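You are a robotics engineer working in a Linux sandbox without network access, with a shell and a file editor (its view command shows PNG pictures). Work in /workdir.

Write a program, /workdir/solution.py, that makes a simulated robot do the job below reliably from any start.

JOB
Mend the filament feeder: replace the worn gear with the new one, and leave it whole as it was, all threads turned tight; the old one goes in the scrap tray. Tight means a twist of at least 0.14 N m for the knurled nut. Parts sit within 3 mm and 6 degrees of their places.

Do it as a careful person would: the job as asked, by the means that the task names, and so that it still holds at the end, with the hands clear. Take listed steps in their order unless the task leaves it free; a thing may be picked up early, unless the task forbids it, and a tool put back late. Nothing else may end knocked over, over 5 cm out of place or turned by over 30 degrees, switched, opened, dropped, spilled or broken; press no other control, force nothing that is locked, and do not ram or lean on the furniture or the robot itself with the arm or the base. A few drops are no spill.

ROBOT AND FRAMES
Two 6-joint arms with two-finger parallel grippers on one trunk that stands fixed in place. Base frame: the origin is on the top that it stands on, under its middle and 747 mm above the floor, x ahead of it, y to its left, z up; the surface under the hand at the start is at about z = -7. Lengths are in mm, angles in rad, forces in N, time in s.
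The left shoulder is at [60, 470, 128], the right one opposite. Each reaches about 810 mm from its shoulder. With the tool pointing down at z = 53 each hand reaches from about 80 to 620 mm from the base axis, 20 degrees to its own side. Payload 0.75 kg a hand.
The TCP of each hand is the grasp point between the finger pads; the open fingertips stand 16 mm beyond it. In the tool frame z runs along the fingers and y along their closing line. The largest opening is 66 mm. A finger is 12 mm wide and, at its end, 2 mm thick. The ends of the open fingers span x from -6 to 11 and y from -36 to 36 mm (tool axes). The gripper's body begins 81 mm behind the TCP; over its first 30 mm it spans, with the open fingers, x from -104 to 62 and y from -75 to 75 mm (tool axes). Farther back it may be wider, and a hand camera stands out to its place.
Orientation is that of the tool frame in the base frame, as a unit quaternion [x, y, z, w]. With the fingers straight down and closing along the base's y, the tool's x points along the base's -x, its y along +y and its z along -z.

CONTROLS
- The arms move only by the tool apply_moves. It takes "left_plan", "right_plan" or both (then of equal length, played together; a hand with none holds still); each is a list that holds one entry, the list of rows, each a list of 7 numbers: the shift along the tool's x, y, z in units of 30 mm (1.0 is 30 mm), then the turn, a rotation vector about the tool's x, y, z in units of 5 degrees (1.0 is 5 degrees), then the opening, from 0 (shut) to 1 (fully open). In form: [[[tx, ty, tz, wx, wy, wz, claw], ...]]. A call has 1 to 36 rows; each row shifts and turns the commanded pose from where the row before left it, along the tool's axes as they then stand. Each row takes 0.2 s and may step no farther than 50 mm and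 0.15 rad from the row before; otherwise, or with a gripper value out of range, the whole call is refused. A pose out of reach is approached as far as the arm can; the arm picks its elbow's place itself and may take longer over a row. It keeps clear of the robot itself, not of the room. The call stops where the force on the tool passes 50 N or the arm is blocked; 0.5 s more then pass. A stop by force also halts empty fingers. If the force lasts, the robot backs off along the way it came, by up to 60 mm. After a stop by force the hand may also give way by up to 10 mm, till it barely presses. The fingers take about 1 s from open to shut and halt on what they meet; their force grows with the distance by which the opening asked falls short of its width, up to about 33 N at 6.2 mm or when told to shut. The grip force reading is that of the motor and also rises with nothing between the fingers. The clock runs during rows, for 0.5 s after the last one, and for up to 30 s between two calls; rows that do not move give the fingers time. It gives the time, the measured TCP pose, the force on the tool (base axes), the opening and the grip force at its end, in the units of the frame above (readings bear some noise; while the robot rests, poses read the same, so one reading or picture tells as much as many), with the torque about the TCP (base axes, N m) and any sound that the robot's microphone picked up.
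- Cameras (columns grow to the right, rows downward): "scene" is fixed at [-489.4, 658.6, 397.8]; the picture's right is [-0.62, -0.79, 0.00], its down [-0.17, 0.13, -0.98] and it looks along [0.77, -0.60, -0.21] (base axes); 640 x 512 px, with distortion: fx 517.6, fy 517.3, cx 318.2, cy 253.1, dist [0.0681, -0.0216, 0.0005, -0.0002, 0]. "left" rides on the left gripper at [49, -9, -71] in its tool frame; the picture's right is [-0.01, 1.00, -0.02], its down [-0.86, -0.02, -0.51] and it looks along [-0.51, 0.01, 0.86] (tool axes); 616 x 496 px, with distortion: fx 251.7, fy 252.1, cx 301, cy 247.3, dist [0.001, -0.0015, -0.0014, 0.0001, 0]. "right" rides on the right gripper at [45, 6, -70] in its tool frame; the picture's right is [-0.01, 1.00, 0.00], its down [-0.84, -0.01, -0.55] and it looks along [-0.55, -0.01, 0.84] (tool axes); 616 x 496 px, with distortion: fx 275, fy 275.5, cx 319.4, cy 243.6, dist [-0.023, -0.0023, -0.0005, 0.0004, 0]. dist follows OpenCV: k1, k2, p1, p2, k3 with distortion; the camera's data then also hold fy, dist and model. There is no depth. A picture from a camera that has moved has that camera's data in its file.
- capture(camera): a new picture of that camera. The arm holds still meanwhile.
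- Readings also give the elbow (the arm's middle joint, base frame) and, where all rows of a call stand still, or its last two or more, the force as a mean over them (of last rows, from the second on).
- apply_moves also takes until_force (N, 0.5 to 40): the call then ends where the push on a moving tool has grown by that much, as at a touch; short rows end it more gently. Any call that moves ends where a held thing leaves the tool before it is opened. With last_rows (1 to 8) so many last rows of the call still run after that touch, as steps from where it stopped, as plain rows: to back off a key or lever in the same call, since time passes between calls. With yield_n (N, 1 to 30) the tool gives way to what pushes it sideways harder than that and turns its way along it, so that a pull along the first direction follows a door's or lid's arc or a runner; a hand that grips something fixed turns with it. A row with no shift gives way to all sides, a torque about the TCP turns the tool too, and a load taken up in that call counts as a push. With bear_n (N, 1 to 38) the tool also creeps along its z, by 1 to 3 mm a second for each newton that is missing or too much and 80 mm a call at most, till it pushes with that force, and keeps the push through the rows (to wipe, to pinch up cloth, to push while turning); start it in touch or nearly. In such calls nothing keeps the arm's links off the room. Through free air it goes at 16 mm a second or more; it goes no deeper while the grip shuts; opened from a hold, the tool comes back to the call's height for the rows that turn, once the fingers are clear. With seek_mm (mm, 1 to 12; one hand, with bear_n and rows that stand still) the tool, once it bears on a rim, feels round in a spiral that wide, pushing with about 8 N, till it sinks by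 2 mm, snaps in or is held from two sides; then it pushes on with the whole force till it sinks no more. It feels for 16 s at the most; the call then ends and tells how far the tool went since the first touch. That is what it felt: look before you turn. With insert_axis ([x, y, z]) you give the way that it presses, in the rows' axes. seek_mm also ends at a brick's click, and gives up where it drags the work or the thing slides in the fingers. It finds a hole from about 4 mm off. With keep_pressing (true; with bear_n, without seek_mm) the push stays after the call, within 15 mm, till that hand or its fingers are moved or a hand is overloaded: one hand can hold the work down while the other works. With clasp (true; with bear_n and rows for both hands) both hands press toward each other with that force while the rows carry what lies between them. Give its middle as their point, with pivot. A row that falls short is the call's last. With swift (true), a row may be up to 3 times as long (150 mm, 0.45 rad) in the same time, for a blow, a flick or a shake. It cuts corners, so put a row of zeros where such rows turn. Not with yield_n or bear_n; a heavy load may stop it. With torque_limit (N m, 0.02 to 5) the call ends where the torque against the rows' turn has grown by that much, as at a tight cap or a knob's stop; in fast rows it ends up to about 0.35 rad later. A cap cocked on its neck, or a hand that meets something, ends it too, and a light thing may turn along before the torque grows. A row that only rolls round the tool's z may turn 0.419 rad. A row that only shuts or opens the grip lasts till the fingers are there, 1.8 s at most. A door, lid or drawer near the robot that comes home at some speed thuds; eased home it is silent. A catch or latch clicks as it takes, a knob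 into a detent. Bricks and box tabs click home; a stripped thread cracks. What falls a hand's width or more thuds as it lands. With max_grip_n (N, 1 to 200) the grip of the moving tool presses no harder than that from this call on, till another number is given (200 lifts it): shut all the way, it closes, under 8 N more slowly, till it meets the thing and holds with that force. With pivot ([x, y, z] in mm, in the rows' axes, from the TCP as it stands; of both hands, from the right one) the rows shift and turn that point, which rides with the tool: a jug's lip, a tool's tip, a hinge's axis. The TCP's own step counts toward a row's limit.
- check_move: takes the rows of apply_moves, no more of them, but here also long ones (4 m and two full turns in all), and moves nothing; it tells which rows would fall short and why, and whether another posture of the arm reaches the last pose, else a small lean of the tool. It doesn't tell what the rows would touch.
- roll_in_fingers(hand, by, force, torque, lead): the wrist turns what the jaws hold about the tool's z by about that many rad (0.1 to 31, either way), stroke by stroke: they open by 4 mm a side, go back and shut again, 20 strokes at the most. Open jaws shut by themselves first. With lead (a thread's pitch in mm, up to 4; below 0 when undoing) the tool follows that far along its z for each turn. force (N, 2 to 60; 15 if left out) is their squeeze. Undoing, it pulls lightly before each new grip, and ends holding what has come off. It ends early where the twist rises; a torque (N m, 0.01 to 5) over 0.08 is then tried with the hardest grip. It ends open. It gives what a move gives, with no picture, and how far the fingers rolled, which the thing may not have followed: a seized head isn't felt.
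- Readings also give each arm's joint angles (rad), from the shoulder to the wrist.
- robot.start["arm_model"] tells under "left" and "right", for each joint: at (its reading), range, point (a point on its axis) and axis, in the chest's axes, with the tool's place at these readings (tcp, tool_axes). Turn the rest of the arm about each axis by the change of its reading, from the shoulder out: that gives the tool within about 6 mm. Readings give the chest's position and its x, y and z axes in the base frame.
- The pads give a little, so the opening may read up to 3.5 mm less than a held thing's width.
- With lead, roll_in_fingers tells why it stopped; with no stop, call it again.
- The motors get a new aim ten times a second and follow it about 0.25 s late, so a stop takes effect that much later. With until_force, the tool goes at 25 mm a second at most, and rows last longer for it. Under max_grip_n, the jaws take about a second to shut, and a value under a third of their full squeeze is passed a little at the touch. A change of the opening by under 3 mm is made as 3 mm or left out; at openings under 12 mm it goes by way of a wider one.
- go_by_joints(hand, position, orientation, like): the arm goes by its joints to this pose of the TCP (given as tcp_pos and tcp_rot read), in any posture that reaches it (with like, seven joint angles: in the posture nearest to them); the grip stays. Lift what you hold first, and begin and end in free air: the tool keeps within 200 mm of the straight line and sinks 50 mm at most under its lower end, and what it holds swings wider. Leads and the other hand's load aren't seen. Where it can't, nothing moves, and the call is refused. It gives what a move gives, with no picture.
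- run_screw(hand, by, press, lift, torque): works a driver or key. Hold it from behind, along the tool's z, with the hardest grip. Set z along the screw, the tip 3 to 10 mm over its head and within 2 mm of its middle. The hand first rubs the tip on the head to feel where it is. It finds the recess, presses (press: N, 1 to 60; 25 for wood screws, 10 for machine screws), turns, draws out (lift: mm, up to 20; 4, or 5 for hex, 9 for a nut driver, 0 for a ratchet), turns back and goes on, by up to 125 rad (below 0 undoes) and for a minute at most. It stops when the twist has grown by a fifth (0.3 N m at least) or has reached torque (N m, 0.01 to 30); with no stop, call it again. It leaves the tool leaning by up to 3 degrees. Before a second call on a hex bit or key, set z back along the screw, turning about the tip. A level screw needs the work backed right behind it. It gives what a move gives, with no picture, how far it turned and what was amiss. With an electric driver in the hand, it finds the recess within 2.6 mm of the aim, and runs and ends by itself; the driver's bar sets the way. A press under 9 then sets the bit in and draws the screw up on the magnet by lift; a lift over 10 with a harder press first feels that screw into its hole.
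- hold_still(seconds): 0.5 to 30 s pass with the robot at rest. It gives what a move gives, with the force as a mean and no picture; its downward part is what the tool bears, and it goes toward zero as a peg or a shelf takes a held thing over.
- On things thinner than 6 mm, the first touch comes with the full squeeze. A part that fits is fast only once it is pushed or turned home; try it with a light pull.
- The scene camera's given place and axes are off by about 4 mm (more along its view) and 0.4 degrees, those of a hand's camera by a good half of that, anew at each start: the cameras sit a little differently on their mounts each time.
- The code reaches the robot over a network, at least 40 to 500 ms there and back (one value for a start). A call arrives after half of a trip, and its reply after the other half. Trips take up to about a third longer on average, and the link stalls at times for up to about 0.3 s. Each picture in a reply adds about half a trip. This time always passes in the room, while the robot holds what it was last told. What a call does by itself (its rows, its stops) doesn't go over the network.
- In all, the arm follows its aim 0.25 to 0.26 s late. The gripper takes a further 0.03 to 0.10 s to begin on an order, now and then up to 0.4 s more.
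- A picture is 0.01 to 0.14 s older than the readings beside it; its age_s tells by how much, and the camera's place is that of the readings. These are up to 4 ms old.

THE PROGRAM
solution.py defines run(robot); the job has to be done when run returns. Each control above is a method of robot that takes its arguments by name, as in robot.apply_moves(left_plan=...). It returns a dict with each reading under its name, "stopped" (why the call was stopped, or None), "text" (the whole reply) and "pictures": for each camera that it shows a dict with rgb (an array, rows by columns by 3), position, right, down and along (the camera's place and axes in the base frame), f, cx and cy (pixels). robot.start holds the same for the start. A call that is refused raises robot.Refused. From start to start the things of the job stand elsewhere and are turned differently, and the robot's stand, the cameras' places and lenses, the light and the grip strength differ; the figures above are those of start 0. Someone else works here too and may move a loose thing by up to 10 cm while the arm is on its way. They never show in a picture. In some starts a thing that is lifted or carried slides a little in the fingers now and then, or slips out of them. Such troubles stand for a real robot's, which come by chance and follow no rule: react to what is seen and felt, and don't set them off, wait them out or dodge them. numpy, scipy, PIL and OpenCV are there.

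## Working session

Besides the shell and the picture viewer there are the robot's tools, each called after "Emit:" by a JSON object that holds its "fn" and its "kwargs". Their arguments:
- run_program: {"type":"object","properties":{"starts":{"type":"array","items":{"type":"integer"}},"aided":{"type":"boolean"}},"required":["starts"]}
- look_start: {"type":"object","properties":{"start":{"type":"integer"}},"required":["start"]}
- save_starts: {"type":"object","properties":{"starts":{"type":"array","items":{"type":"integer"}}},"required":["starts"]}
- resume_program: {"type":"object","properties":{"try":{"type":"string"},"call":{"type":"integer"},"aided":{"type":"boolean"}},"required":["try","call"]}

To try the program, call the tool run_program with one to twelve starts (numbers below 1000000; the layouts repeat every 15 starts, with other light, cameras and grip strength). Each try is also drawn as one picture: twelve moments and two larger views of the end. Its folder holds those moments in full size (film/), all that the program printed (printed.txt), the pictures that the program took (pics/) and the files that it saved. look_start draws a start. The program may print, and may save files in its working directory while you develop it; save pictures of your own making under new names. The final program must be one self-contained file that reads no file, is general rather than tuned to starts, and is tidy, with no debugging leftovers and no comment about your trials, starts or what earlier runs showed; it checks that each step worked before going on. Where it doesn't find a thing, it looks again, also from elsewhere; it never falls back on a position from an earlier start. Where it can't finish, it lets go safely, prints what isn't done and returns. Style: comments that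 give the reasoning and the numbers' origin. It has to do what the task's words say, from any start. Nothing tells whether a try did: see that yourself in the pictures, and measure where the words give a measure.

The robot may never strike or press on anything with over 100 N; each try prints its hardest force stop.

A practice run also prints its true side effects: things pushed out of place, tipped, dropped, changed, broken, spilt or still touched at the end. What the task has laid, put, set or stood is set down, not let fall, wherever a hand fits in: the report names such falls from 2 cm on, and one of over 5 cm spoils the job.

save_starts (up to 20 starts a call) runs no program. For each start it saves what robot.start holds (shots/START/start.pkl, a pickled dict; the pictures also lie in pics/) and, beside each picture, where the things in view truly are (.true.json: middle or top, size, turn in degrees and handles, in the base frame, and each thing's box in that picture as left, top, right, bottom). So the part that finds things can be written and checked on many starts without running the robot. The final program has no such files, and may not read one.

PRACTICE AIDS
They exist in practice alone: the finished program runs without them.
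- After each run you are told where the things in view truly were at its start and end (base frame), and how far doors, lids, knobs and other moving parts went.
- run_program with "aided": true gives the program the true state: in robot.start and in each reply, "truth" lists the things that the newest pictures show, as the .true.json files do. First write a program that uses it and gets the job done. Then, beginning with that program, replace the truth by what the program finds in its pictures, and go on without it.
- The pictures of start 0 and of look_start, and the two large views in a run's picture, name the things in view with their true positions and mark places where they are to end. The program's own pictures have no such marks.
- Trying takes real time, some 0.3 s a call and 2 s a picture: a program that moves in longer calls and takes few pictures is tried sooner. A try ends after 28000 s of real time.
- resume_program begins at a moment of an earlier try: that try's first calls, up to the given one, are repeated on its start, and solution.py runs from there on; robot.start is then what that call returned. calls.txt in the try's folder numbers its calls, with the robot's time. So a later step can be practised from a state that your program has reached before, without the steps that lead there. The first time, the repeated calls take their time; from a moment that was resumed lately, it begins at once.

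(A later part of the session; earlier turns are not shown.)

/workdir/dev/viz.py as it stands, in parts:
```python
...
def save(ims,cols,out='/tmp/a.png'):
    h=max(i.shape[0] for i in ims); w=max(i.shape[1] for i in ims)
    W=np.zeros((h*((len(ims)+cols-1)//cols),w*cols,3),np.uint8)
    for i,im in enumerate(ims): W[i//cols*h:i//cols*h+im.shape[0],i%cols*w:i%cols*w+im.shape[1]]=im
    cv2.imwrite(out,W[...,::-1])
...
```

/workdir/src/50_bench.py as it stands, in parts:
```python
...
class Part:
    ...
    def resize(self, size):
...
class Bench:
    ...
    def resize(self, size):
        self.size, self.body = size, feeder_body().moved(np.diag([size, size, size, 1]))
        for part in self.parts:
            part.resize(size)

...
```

View /tmp/m206.png

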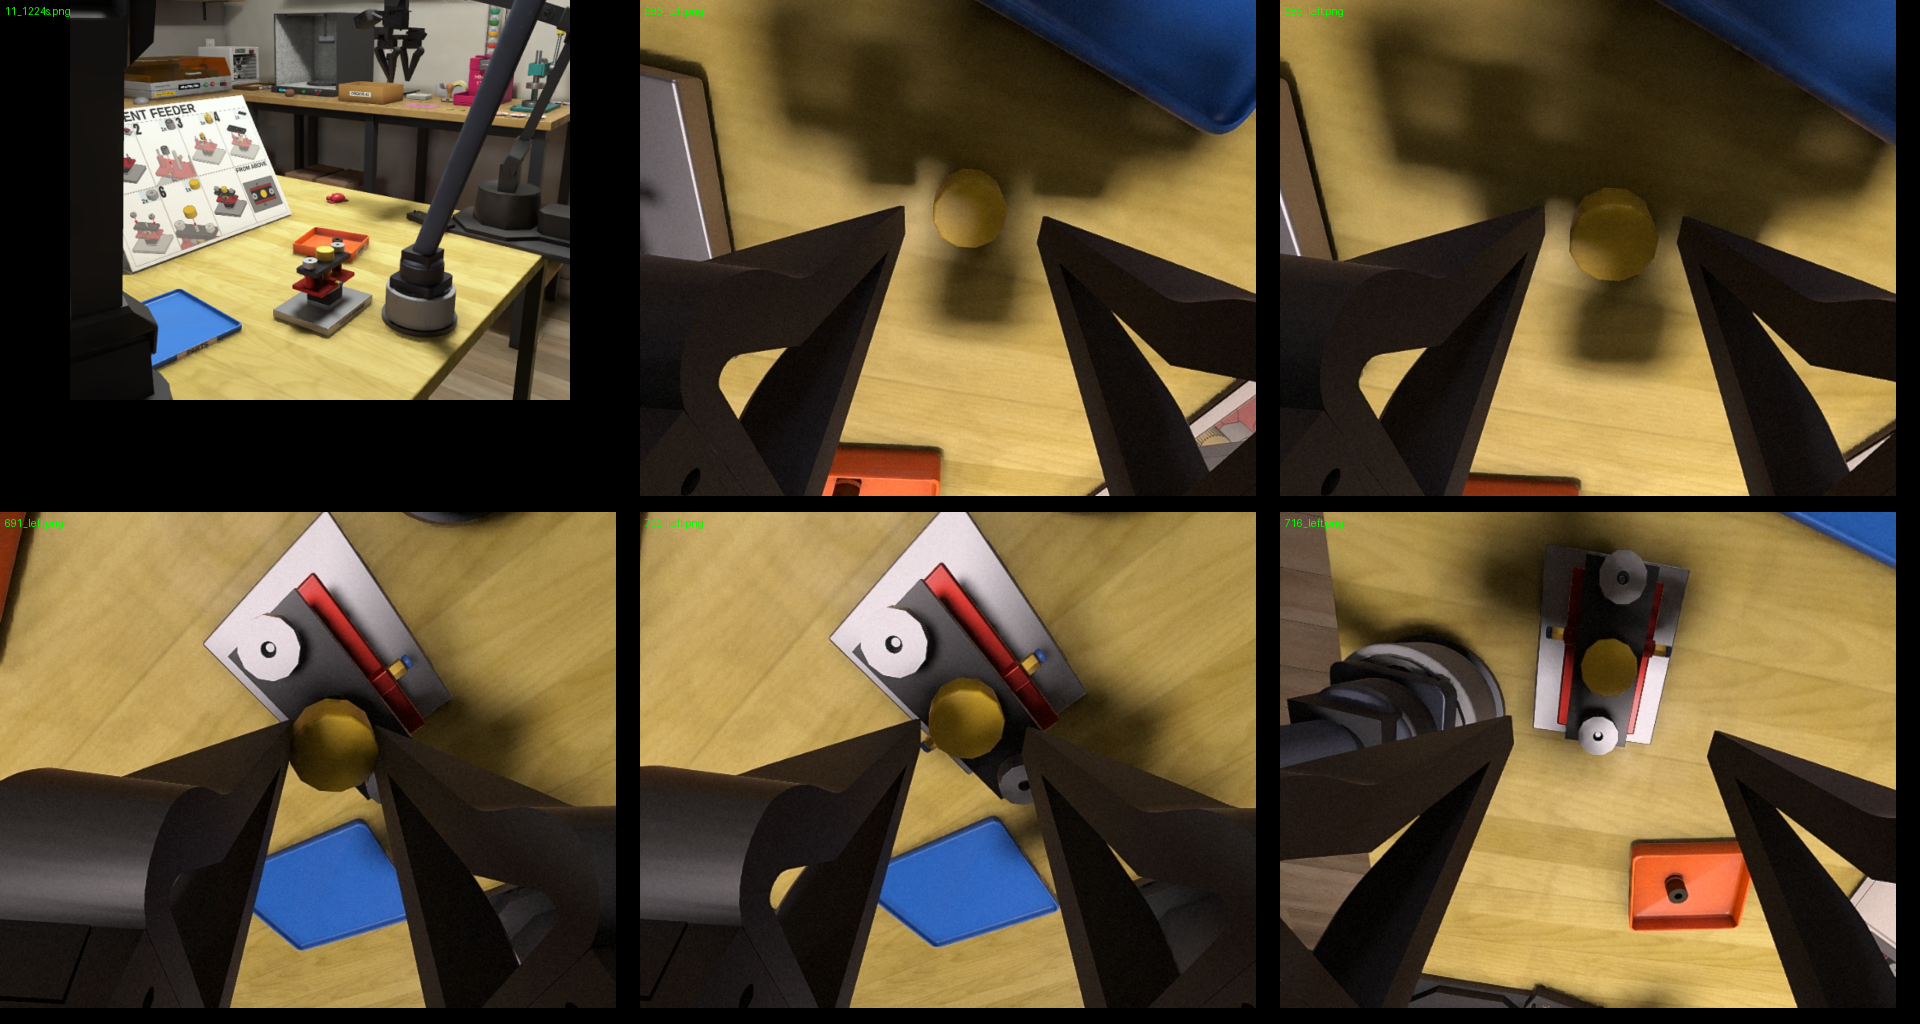

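Emit:
{"fn": "run_program", "kwargs": {"starts": [212,213,214,215,216,217,218,219,220,221,222,223]}}

```text
start 212: the program ran to its end; ended at 1822 s after 801 calls; force stops 0; side effects: none; picture: runs/055_start212/film.png
truly, at the start (base frame, mm): feeder body middle [309.0, -21.0, 39.0], turned -59.0 degrees; idler bearing middle [300.0, -5.0, 50.0], turned -59.0 degrees; new gear middle [195.0, 129.0, 5.0], turned 31.0 degrees; feeder cover middle [309.0, -21.0, 70.0], turned -59.0 degrees; knurled nut middle [290.0, 11.0, 81.0], turned 74.0 degrees; knurled nut middle [329.0, -53.0, 80.0], turned -59.0 degrees; feed knob middle [310.0, -22.0, 84.0], turned -59.0 degrees; worn gear middle [310.0, -22.0, 54.0], turned -59.0 degrees; scrap tray top [165.0, -194.0, -5.0], turned -61.0 degrees; leaflet middle [534.0, 76.0, 124.0], turned -87.0 degrees; parts tray middle [235.0, 178.0, -4.0], turned -68.0 degrees; scrap tray middle [165.0, -194.0, 1.0], turned -61.0 degrees; toy crab middle [372.0, -492.0, 3.0], turned 38.0 degrees; clicker case middle [231.0, -470.0, 1.0], turned -3.0 degrees
truly, at the end (base frame, mm): feeder body middle [309.0, -25.0, 39.0], turned -60.0 degrees; idler bearing middle [300.0, -9.0, 50.0], turned -60.0 degrees; new gear middle [310.0, -27.0, 54.0], turned 15.0 degrees; feeder cover middle [309.0, -25.0, 70.0], turned -61.0 degrees; knurled nut middle [291.0, 7.0, 80.0], turned 68.0 degrees; knurled nut middle [328.0, -58.0, 80.0], turned 174.0 degrees; feed knob middle [310.0, -27.0, 84.0], turned -62.0 degrees; worn gear middle [166.0, -193.0, 5.0], turned -107.0 degrees; scrap tray top [165.0, -194.0, -5.0], turned -61.0 degrees; clicker case middle [231.0, -470.0, 1.0], turned -3.0 degrees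; toy crab middle [372.0, -492.0, 3.0], turned 38.0 degrees; parts tray middle [235.0, 178.0, -4.0], turned -68.0 degrees; scrap tray middle [165.0, -194.0, 1.0], turned -61.0 degrees

start 213: the program ran to its end; ended at 1262 s after 696 calls; force stops 0; side effects: none; picture: runs/055_start213/film.png
truly, at the start (base frame, mm): feeder body middle [169.0, 3.0, 42.0], turned -19.0 degrees; idler bearing middle [152.0, 9.0, 54.0], turned -19.0 degrees; new gear middle [200.0, 222.0, 8.0], turned -145.0 degrees; feeder cover middle [169.0, 3.0, 74.0], turned -19.0 degrees; knurled nut middle [133.0, 15.0, 84.0], turned -19.0 degrees; knurled nut middle [204.0, -9.0, 85.0], turned 153.0 degrees; feed knob middle [171.0, 3.0, 88.0], turned -19.0 degrees; worn gear middle [171.0, 3.0, 58.0], turned -19.0 degrees; scrap tray top [219.0, -164.0, -1.0], turned -101.0 degrees; scrap tray middle [219.0, -164.0, 5.0], turned -101.0 degrees; leaflet middle [523.0, 63.0, 127.0], turned -75.0 degrees; parts tray middle [260.0, 258.0, -1.0], turned -89.0 degrees; toy crab middle [425.0, -396.0, 6.0], turned 42.0 degrees; clicker case middle [292.0, -438.0, 5.0], turned -29.0 degrees
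truly, at the end (base frame, mm): feeder body middle [171.0, 11.0, 42.0], turned -20.0 degrees; idler bearing middle [153.0, 17.0, 54.0], turned -20.0 degrees; new gear middle [173.0, 11.0, 58.0], turned -134.0 degrees; feeder cover middle [170.0, 10.0, 74.0], turned -20.0 degrees; knurled nut middle [135.0, 24.0, 84.0], turned 90.0 degrees; knurled nut middle [206.0, -2.0, 84.0], turned 32.0 degrees; feed knob middle [173.0, 10.0, 88.0], turned -20.0 degrees; worn gear middle [222.0, -163.0, 9.0], turned -117.0 degrees; scrap tray top [219.0, -164.0, -1.0], turned -101.0 degrees; clicker case middle [292.0, -438.0, 5.0], turned -29.0 degrees; toy crab middle [425.0, -396.0, 6.0], turned 42.0 degrees; parts tray middle [260.0, 258.0, -1.0], turned -89.0 degrees; scrap tray middle [219.0, -164.0, 5.0], turned -101.0 degrees

start 214: the program ran to its end; ended at 1543 s after 706 calls; force stops 0; side effects: none; picture: runs/055_start214/film.png
truly, at the start (base frame, mm): feeder body middle [151.0, 99.0, 38.0], turned 81.0 degrees; idler bearing middle [148.0, 82.0, 49.0], turned 81.0 degrees; new gear middle [95.0, -96.0, 5.0], turned -50.0 degrees; feeder cover middle [151.0, 99.0, 69.0], turned 81.0 degrees; knurled nut middle [145.0, 63.0, 79.0], turned 81.0 degrees; knurled nut middle [156.0, 135.0, 79.0], turned -17.0 degrees; feed knob middle [151.0, 101.0, 82.0], turned 81.0 degrees; worn gear middle [151.0, 101.0, 53.0], turned 81.0 degrees; scrap tray top [35.0, 276.0, -4.0], turned 98.0 degrees; clicker case middle [169.0, 601.0, 3.0], turned 176.0 degrees; scrap tray middle [35.0, 276.0, 1.0], turned 98.0 degrees
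truly, at the end (base frame, mm): feeder body middle [150.0, 103.0, 38.0], turned 84.0 degrees; idler bearing middle [148.0, 86.0, 49.0], turned 84.0 degrees; new gear middle [150.0, 106.0, 53.0], turned 49.0 degrees; feeder cover middle [150.0, 104.0, 69.0], turned 84.0 degrees; knurled nut middle [146.0, 67.0, 79.0], turned -143.0 degrees; knurled nut middle [154.0, 140.0, 79.0], turned -176.0 degrees; feed knob middle [150.0, 105.0, 82.0], turned 84.0 degrees; worn gear middle [35.0, 273.0, 5.0], turned 83.0 degrees; scrap tray top [35.0, 276.0, -4.0], turned 98.0 degrees; clicker case middle [169.0, 601.0, 3.0], turned 176.0 degrees; scrap tray middle [35.0, 276.0, 1.0], turned 98.0 degrees

start 215: the program ran to its end; ended at 1406 s after 696 calls; force stops 0; side effects: none; picture: runs/055_start215/film.png
truly, at the start (base frame, mm): feeder body middle [124.0, -91.0, 46.0], turned 64.0 degrees; idler bearing middle [116.0, -107.0, 58.0], turned 64.0 degrees; new gear middle [11.0, -158.0, 12.0], turned 90.0 degrees; feeder cover middle [124.0, -91.0, 77.0], turned 64.0 degrees; knurled nut middle [107.0, -124.0, 88.0], turned 173.0 degrees; knurled nut middle [140.0, -57.0, 87.0], turned 64.0 degrees; feed knob middle [125.0, -89.0, 91.0], turned 64.0 degrees; worn gear middle [125.0, -89.0, 61.0], turned 64.0 degrees; scrap tray top [231.0, 27.0, 3.0], turned 49.0 degrees; toy crab middle [326.0, 383.0, 11.0], turned 172.0 degrees; clicker case middle [417.0, 273.0, 9.0], turned 109.0 degrees
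truly, at the end (base frame, mm): feeder body middle [127.0, -92.0, 46.0], turned 63.0 degrees; idler bearing middle [119.0, -108.0, 58.0], turned 63.0 degrees; new gear middle [128.0, -90.0, 61.0], turned 109.0 degrees; feeder cover middle [127.0, -92.0, 77.0], turned 63.0 degrees; knurled nut middle [110.0, -126.0, 87.0], turned 146.0 degrees; knurled nut middle [144.0, -59.0, 87.0], turned -58.0 degrees; feed knob middle [128.0, -90.0, 91.0], turned -29.0 degrees; worn gear middle [229.0, 25.0, 12.0], turned 64.0 degrees; scrap tray top [231.0, 27.0, 3.0], turned 49.0 degrees; toy crab middle [326.0, 383.0, 11.0], turned 172.0 degrees; clicker case middle [417.0, 273.0, 9.0], turned 109.0 degrees

start 216: the program ran to its end; ended at 1712 s after 872 calls; force stops 0; side effects: none; picture: runs/055_start216/film.png
truly, at the start (base frame, mm): feeder body middle [152.0, 5.0, 36.0], turned -24.0 degrees; idler bearing middle [137.0, 12.0, 47.0], turned -24.0 degrees; new gear middle [211.0, 192.0, 4.0], turned 82.0 degrees; feeder cover middle [152.0, 5.0, 66.0], turned -24.0 degrees; knurled nut middle [120.0, 19.0, 77.0], turned 121.0 degrees; knurled nut middle [185.0, -10.0, 76.0], turned -24.0 degrees; feed knob middle [154.0, 4.0, 79.0], turned -24.0 degrees; worn gear middle [154.0, 4.0, 51.0], turned -24.0 degrees; scrap tray top [271.0, -137.0, -6.0], turned -76.0 degrees; scrap tray middle [271.0, -137.0, 1.0], turned -76.0 degrees; parts tray middle [252.0, 219.0, -4.0], turned -80.0 degrees; leaflet middle [521.0, 61.0, 123.0], turned -72.0 degrees
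truly, at the end (base frame, mm): feeder body middle [144.0, -4.0, 36.0], turned -27.0 degrees; idler bearing middle [128.0, 4.0, 47.0], turned -27.0 degrees; new gear middle [145.0, -4.0, 51.0], turned 85.0 degrees; feeder cover middle [143.0, -3.0, 66.0], turned -27.0 degrees; knurled nut middle [112.0, 13.0, 76.0], turned 124.0 degrees; knurled nut middle [176.0, -20.0, 76.0], turned -35.0 degrees; feed knob middle [145.0, -4.0, 79.0], turned -24.0 degrees; worn gear middle [272.0, -135.0, 4.0], turned -122.0 degrees; scrap tray top [272.0, -136.0, -6.0], turned -76.0 degrees; clicker case middle [214.0, -410.0, 2.0], turned -23.0 degrees; toy crab middle [421.0, -507.0, 1.0], turned 41.0 degrees; parts tray middle [252.0, 219.0, -4.0], turned -80.0 degrees; scrap tray middle [272.0, -136.0, 1.0], turned -76.0 degrees

start 217: the program ran to its end; ended at 1388 s after 727 calls; force stops 0; side effects: none; picture: runs/055_start217/film.png
truly, at the start (base frame, mm): feeder body middle [196.0, 55.0, 43.0], turned -171.0 degrees; idler bearing middle [215.0, 58.0, 54.0], turned -171.0 degrees; new gear middle [268.0, -82.0, 9.0], turned -74.0 degrees; feeder cover middle [196.0, 55.0, 74.0], turned -171.0 degrees; knurled nut middle [234.0, 61.0, 85.0], turned -171.0 degrees; knurled nut middle [159.0, 49.0, 85.0], turned 93.0 degrees; feed knob middle [194.0, 55.0, 88.0], turned -171.0 degrees; worn gear middle [194.0, 55.0, 58.0], turned -171.0 degrees; scrap tray top [34.0, 174.0, -2.0], turned 137.0 degrees; parts tray middle [256.0, -156.0, 0.0], turned 125.0 degrees; scrap tray middle [34.0, 174.0, 4.0], turned 137.0 degrees
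truly, at the end (base frame, mm): feeder body middle [193.0, 64.0, 43.0], turned -174.0 degrees; idler bearing middle [212.0, 65.0, 54.0], turned -174.0 degrees; new gear middle [191.0, 64.0, 58.0], turned -130.0 degrees; feeder cover middle [193.0, 64.0, 74.0], turned -174.0 degrees; knurled nut middle [231.0, 67.0, 85.0], turned 91.0 degrees; knurled nut middle [156.0, 60.0, 85.0], turned 20.0 degrees; feed knob middle [191.0, 63.0, 88.0], turned -170.0 degrees; worn gear middle [34.0, 172.0, 8.0], turned 113.0 degrees; scrap tray top [34.0, 174.0, -2.0], turned 137.0 degrees; parts tray middle [256.0, -156.0, 0.0], turned 125.0 degrees

start 218: the program ran to its end; ended at 1225 s after 677 calls; force stops 0; side effects: none; picture: runs/055_start218/film.png
truly, at the start (base frame, mm): feeder body middle [134.0, -70.0, 38.0], turned 10.0 degrees; idler bearing middle [117.0, -73.0, 49.0], turned 10.0 degrees; new gear middle [-3.0, -173.0, 5.0], turned -91.0 degrees; feeder cover middle [134.0, -70.0, 68.0], turned 10.0 degrees; knurled nut middle [98.0, -76.0, 78.0], turned 10.0 degrees; knurled nut middle [170.0, -64.0, 79.0], turned 108.0 degrees; feed knob middle [136.0, -70.0, 81.0], turned 10.0 degrees; worn gear middle [136.0, -70.0, 53.0], turned 10.0 degrees; scrap tray top [252.0, 13.0, -5.0], turned 28.0 degrees; toy crab middle [390.0, 381.0, 3.0], turned 80.0 degrees; clicker case middle [485.0, 311.0, 2.0], turned 128.0 degrees
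truly, at the end (base frame, mm): feeder body middle [132.0, -77.0, 38.0], turned 7.0 degrees; idler bearing middle [114.0, -79.0, 49.0], turned 7.0 degrees; new gear middle [134.0, -77.0, 53.0], turned -39.0 degrees; feeder cover middle [131.0, -77.0, 68.0], turned 7.0 degrees; knurled nut middle [95.0, -81.0, 78.0], turned 131.0 degrees; knurled nut middle [168.0, -72.0, 78.0], turned -83.0 degrees; feed knob middle [134.0, -76.0, 81.0], turned 7.0 degrees; worn gear middle [249.0, 7.0, 4.0], turned -108.0 degrees; scrap tray top [252.0, 13.0, -5.0], turned 28.0 degrees; toy crab middle [390.0, 381.0, 3.0], turned 80.0 degrees; clicker case middle [485.0, 311.0, 2.0], turned 128.0 degrees

start 219: the program ran to its end; ended at 1266 s after 665 calls; force stops 0; side effects: none; picture: runs/055_start219/film.png
truly, at the start (base frame, mm): feeder body middle [317.0, -67.0, 38.0], turned -50.0 degrees; idler bearing middle [305.0, -53.0, 49.0], turned -50.0 degrees; new gear middle [192.0, 120.0, 4.0], turned -16.0 degrees; feeder cover middle [317.0, -67.0, 69.0], turned -50.0 degrees; knurled nut middle [292.0, -39.0, 80.0], turned 171.0 degrees; knurled nut middle [341.0, -95.0, 79.0], turned 54.0 degrees; feed knob middle [318.0, -69.0, 82.0], turned -50.0 degrees; worn gear middle [318.0, -69.0, 53.0], turned -50.0 degrees; scrap tray top [228.0, -288.0, -6.0], turned -70.0 degrees; parts tray middle [235.0, 132.0, -5.0], turned -94.0 degrees; scrap tray middle [228.0, -288.0, 0.0], turned -70.0 degrees; leaflet middle [545.0, -114.0, 123.0], turned -84.0 degrees; toy crab middle [334.0, -534.0, 2.0], turned -29.0 degrees
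truly, at the end (base frame, mm): feeder body middle [312.0, -76.0, 38.0], turned -53.0 degrees; idler bearing middle [301.0, -61.0, 49.0], turned -53.0 degrees; new gear middle [313.0, -77.0, 53.0], turned 67.0 degrees; feeder cover middle [311.0, -76.0, 68.0], turned -53.0 degrees; knurled nut middle [289.0, -46.0, 79.0], turned -142.0 degrees; knurled nut middle [334.0, -105.0, 79.0], turned 35.0 degrees; feed knob middle [313.0, -77.0, 82.0], turned -52.0 degrees; worn gear middle [225.0, -290.0, 4.0], turned -129.0 degrees; scrap tray top [228.0, -288.0, -6.0], turned -70.0 degrees; scrap tray middle [228.0, -288.0, 0.0], turned -70.0 degrees; toy crab middle [334.0, -534.0, 2.0], turned -29.0 degrees; clicker case middle [244.0, -558.0, 0.0], turned -46.0 degrees; parts tray middle [235.0, 132.0, -5.0], turned -94.0 degrees; leaflet middle [545.0, -114.0, 123.0], turned -84.0 degrees

start 220: the program ran to its end; ended at 1352 s after 646 calls; force stops 0; side effects: none; picture: runs/055_start220/film.png
truly, at the start (base frame, mm): feeder body middle [120.0, -50.0, 42.0], turned -81.0 degrees; idler bearing middle [117.0, -32.0, 54.0], turned -81.0 degrees; new gear middle [263.0, 63.0, 8.0], turned 166.0 degrees; feeder cover middle [120.0, -50.0, 74.0], turned -81.0 degrees; knurled nut middle [114.0, -12.0, 84.0], turned 130.0 degrees; knurled nut middle [126.0, -87.0, 84.0], turned -81.0 degrees; feed knob middle [121.0, -52.0, 87.0], turned -81.0 degrees; worn gear middle [121.0, -52.0, 58.0], turned -81.0 degrees; scrap tray top [194.0, -273.0, -2.0], turned -124.0 degrees; parts tray middle [296.0, 121.0, -1.0], turned -78.0 degrees; leaflet middle [531.0, 26.0, 127.0], turned -89.0 degrees; scrap tray middle [194.0, -273.0,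 4.0], turned -124.0 degrees; toy crab middle [391.0, -561.0, 6.0], turned 48.0 degrees; clicker case middle [204.0, -576.0, 5.0], turned 39.0 degrees
truly, at the end (base frame, mm): feeder body middle [119.0, -44.0, 42.0], turned -88.0 degrees; idler bearing middle [118.0, -26.0, 54.0], turned -88.0 degrees; new gear middle [119.0, -46.0, 58.0], turned 138.0 degrees; feeder cover middle [119.0, -45.0, 73.0], turned -88.0 degrees; knurled nut middle [118.0, -7.0, 84.0], turned 77.0 degrees; knurled nut middle [120.0, -82.0, 84.0], turned -167.0 degrees; feed knob middle [119.0, -46.0, 87.0], turned -89.0 degrees; worn gear middle [194.0, -274.0, 8.0], turned -124.0 degrees; scrap tray top [194.0, -273.0, -2.0], turned -124.0 degrees; scrap tray middle [194.0, -273.0, 4.0], turned -124.0 degrees; toy crab middle [391.0, -561.0, 6.0], turned 48.0 degrees; clicker case middle [204.0, -576.0, 5.0], turned 39.0 degrees; parts tray middle [296.0, 121.0, -1.0], turned -78.0 degrees

start 221: the program ran to its end; ended at 1277 s after 693 calls; force stops 0; side effects: none; picture: runs/055_start221/film.png
truly, at the start (base frame, mm): feeder body middle [125.0, 65.0, 40.0], turned -83.0 degrees; idler bearing middle [123.0, 83.0, 52.0], turned -83.0 degrees; new gear middle [200.0, 232.0, 7.0], turned 151.0 degrees; feeder cover middle [125.0, 65.0, 71.0], turned -83.0 degrees; knurled nut middle [121.0, 102.0, 82.0], turned -83.0 degrees; knurled nut middle [130.0, 28.0, 82.0], turned 119.0 degrees; feed knob middle [126.0, 63.0, 85.0], turned -83.0 degrees; worn gear middle [126.0, 63.0, 56.0], turned -83.0 degrees; scrap tray top [265.0, -130.0, -3.0], turned -75.0 degrees; scrap tray middle [265.0, -130.0, 3.0], turned -75.0 degrees; parts tray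 middle [259.0, 266.0, -2.0], turned -95.0 degrees; leaflet middle [555.0, -18.0, 125.0], turned -89.0 degrees; clicker case middle [190.0, -378.0, 4.0], turned -17.0 degrees
truly, at the end (base frame, mm): feeder body middle [125.0, 75.0, 40.0], turned -83.0 degrees; idler bearing middle [123.0, 93.0, 52.0], turned -83.0 degrees; new gear middle [126.0, 72.0, 56.0], turned 127.0 degrees; feeder cover middle [126.0, 75.0, 71.0], turned -83.0 degrees; knurled nut middle [121.0, 112.0, 82.0], turned 112.0 degrees; knurled nut middle [130.0, 38.0, 82.0], turned 2.0 degrees; feed knob middle [126.0, 73.0, 85.0], turned -86.0 degrees; worn gear middle [264.0, -129.0, 7.0], turned -119.0 degrees; scrap tray top [264.0, -130.0, -3.0], turned -75.0 degrees; clicker case middle [190.0, -378.0, 4.0], turned -17.0 degrees; toy crab middle [457.0, -389.0, 4.0], turned -22.0 degrees; parts tray middle [259.0, 266.0, -2.0], turned -95.0 degrees; scrap tray middle [264.0, -130.0, 3.0], turned -75.0 degrees

start 222: the program ran to its end; ended at 1401 s after 786 calls; force stops 0; side effects: none; picture: runs/055_start222/film.png
truly, at the start (base frame, mm): feeder body middle [321.0, -99.0, 44.0], turned -107.0 degrees; idler bearing middle [326.0, -83.0, 54.0], turned -107.0 degrees; new gear middle [260.0, 85.0, 12.0], turned -135.0 degrees; feeder cover middle [321.0, -99.0, 73.0], turned -107.0 degrees; knurled nut middle [331.0, -66.0, 84.0], turned 114.0 degrees; knurled nut middle [311.0, -133.0, 83.0], turned -111.0 degrees; feed knob middle [320.0, -101.0, 86.0], turned -107.0 degrees; worn gear middle [320.0, -101.0, 58.0], turned -107.0 degrees; scrap tray top [194.0, -228.0, 2.0], turned -85.0 degrees; parts tray middle [283.0, 127.0, 4.0], turned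 -78.0 degrees; scrap tray middle [194.0, -228.0, 8.0], turned -85.0 degrees; leaflet middle [581.0, -192.0, 131.0], turned -91.0 degrees
truly, at the end (base frame, mm): feeder body middle [319.0, -101.0, 44.0], turned -110.0 degrees; idler bearing middle [324.0, -85.0, 54.0], turned -110.0 degrees; new gear middle [318.0, -103.0, 58.0], turned -1.0 degrees; feeder cover middle [319.0, -101.0, 73.0], turned -110.0 degrees; knurled nut middle [331.0, -68.0, 83.0], turned 160.0 degrees; knurled nut middle [307.0, -134.0, 83.0], turned -70.0 degrees; feed knob middle [318.0, -103.0, 86.0], turned -108.0 degrees; worn gear middle [194.0, -226.0, 12.0], turned -113.0 degrees; scrap tray top [194.0, -228.0, 2.0], turned -85.0 degrees; toy crab middle [338.0, -551.0, 10.0], turned 6.0 degrees; scrap tray middle [194.0, -228.0, 8.0], turned -85.0 degrees; clicker case middle [201.0, -587.0, 9.0], turned 15.0 degrees; parts tray middle [283.0, 127.0, 4.0], turned -78.0 degrees; leaflet middle [581.0, -192.0, 131.0], turned -91.0 degrees

start 223: the program ran to its end; ended at 1522 s after 821 calls; force stops 0; side effects: none; picture: runs/055_start223/film.png
truly, at the start (base frame, mm): feeder body middle [145.0, -88.0, 43.0], turned 73.0 degrees; idler bearing middle [140.0, -105.0, 54.0], turned 73.0 degrees; new gear middle [13.0, -190.0, 10.0], turned 46.0 degrees; feeder cover middle [145.0, -88.0, 74.0], turned 73.0 degrees; knurled nut middle [134.0, -124.0, 84.0], turned 73.0 degrees; knurled nut middle [156.0, -53.0, 84.0], turned 73.0 degrees; feed knob middle [146.0, -86.0, 88.0], turned 73.0 degrees; worn gear middle [146.0, -86.0, 58.0], turned 73.0 degrees; scrap tray top [236.0, 91.0, 0.0], turned 17.0 degrees; scrap tray middle [236.0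, 91.0, 6.0], turned 17.0 degrees; clicker case middle [413.0, 305.0, 7.0], turned 151.0 degrees; parts tray middle [-31.0, -190.0, 1.0], turned 53.0 degrees
truly, at the end (base frame, mm): feeder body middle [145.0, -106.0, 43.0], turned 68.0 degrees; idler bearing middle [138.0, -122.0, 54.0], turned 68.0 degrees; new gear middle [146.0, -104.0, 58.0], turned -23.0 degrees; feeder cover middle [145.0, -106.0, 74.0], turned 68.0 degrees; knurled nut middle [131.0, -140.0, 84.0], turned -134.0 degrees; knurled nut middle [158.0, -71.0, 84.0], turned -98.0 degrees; feed knob middle [145.0, -104.0, 88.0], turned 69.0 degrees; worn gear middle [237.0, 91.0, 10.0], turned 32.0 degrees; scrap tray top [236.0, 91.0, 0.0], turned 17.0 degrees; scrap tray middle [236.0, 91.0, 6.0], turned 17.0 degrees
```

```bash
cd /workdir && head -5 runs/055_start215/calls.txt; cut -d' ' -f4- runs/055_start215/calls.txt | sort | uniq -c | sort -rn | head; for d in runs/05[45]_start2*; do echo $d $(ls $d/pics/*.png | wc -l) $(wc -c < $d/printed.txt); done
cat > /tmp/sheet.py <<'E'
import sys,glob
from PIL import Image, ImageDraw
d=sys.argv[1]
f=sorted(glob.glob(d+'/pics/*.png'),key=lambda p:(int(p.split('/')[-1].split('_')[0]),p))
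if len(sys.argv)>3: f=f[int(sys.argv[3]):int(sys.argv[4]) or None]
n=len(f); cols=14 if n>40 else 6; w=2000//cols; h=int(w*.8)
W=Image.new('RGB',(w*cols,h*((n+cols-1)//cols)))
for i,p in enumerate(f):
    im=Image.open(p).convert('RGB').crop((108,40,508,360)).resize((w,h))
    ImageDraw.Draw(im).text((2,2),p.split('/')[-1][:-4],fill=(0,255,0))
    W.paste(im,(w*(i%cols),h*(i//cols)))
W.save(sys.argv[2])
E
python /tmp/sheet.py runs/055_start215 /tmp/s215.png
```

```text
1 1.8 s apply_moves
2 3.5 s apply_moves
3 5.9 s apply_moves
4 6.2 s capture
5 7.9 s apply_moves
    579 apply_moves
    115 capture
      2 go_by_joints
runs/054_start200 114 0
runs/054_start201 121 0
runs/054_start202 114 0
runs/054_start203 125 0
runs/054_start204 121 0
runs/054_start205 110 0
runs/054_start206 115 0
runs/054_start207 126 0
runs/054_start208 132 0
runs/054_start209 122 0
runs/054_start210 125 0
runs/054_start211 114 0
runs/055_start212 131 0
runs/055_start213 114 0
runs/055_start214 120 0
runs/055_start215 118 0
runs/055_start216 144 0
runs/055_start217 122 0
runs/055_start218 120 0
runs/055_start219 115 0
runs/055_start220 111 0
runs/055_start221 121 0
runs/055_start222 131 0
runs/055_start223 138 0
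```

View /tmp/s215.png

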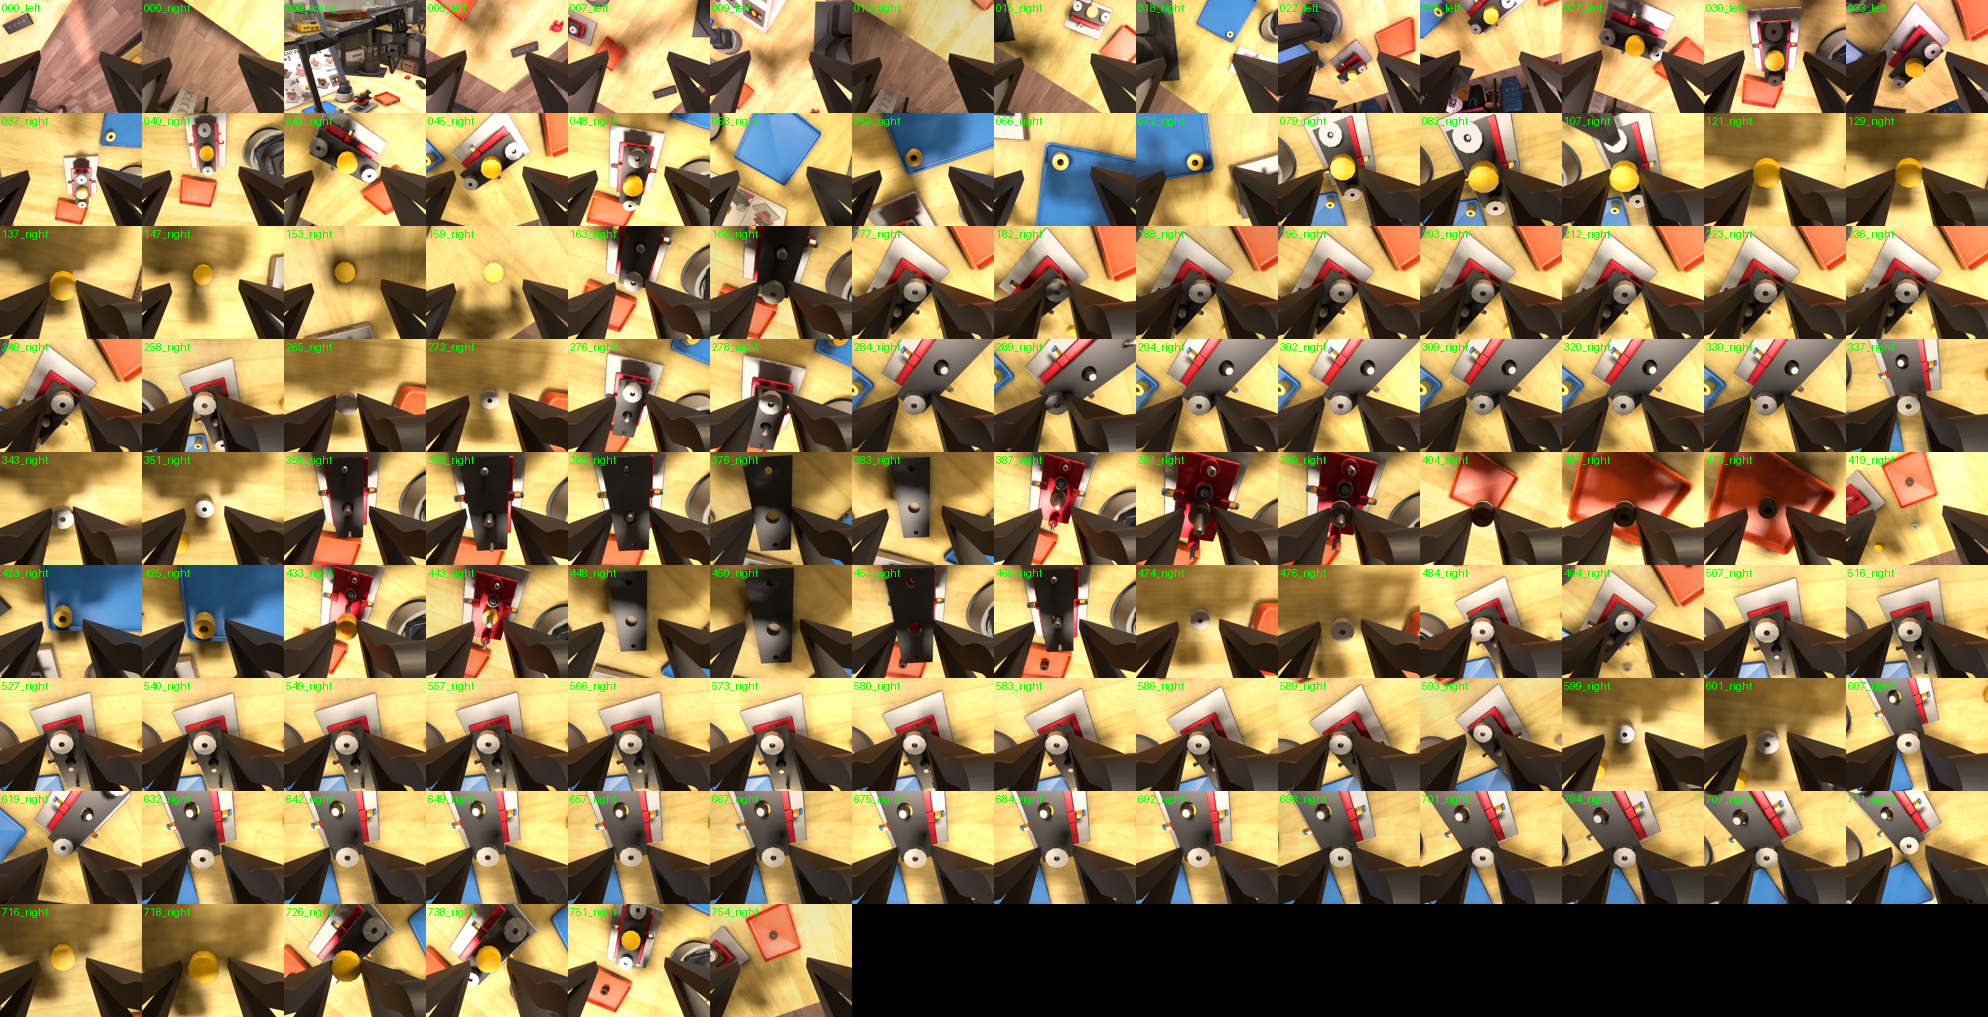

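```bash
cd /workdir && grep -n "knob" solution.py | head -80
```

```text
433:    "hold",   # the fingertips' height above its underside: off the idler (gear) or the cover (nut, knob)
916:        self.cover, self.knob = Part("cover", COVER, 0), Part("knob", KNOB, SHAFT)
918:        self.parts = [self.worn, self.new, self.cover, *self.nuts, self.knob]
1081:        """Try the feeder's shape, at all turns, under each yellow spot (its knob) that has red (its plate) near it."""
1090:                knob = view.on_level(np.unravel_index(index, spots.shape)[::-1], TABLE + 97)[0]
1091:                if norm(knob[:2] - view.camera[:2, 3]) > 450:
1093:                frame, _ = search(view, model, upright(knob - 97 * UP), 8, np.arange(0, np.pi, 0.1))
1301:    The hand keeps its lean unless it is to tip the part. The cover and the knob go back on the feeder turned as
1411:        yield "pull the knob off", step(self.carry, bench.knob, ASIDE)
1421:        yield "press the knob back on", self.fit_knob
1434:        unseen = [bench.cover, *bench.nuts, bench.knob]  # the cover hides the gear
1831:    def fit_knob(self):
1832:        """Pressed in a grip, the knob would slide between the pads, so the shut fingertips push on its top."""
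1833:        knob = self.bench.knob
1835:            self.carry(knob, SEAT)
1837:            top = apply(self.bench.seat_of(knob), knob.height * UP)
1850:        raise Trouble("the knob does not snap home")
```

```bash
cd /workdir && python /tmp/sheet.py runs/055_start216 /tmp/s216.png; python /tmp/sheet.py runs/055_start223 /tmp/s223.png; python /tmp/sheet.py runs/055_start212 /tmp/s212.png
```

```text
(no output)
```

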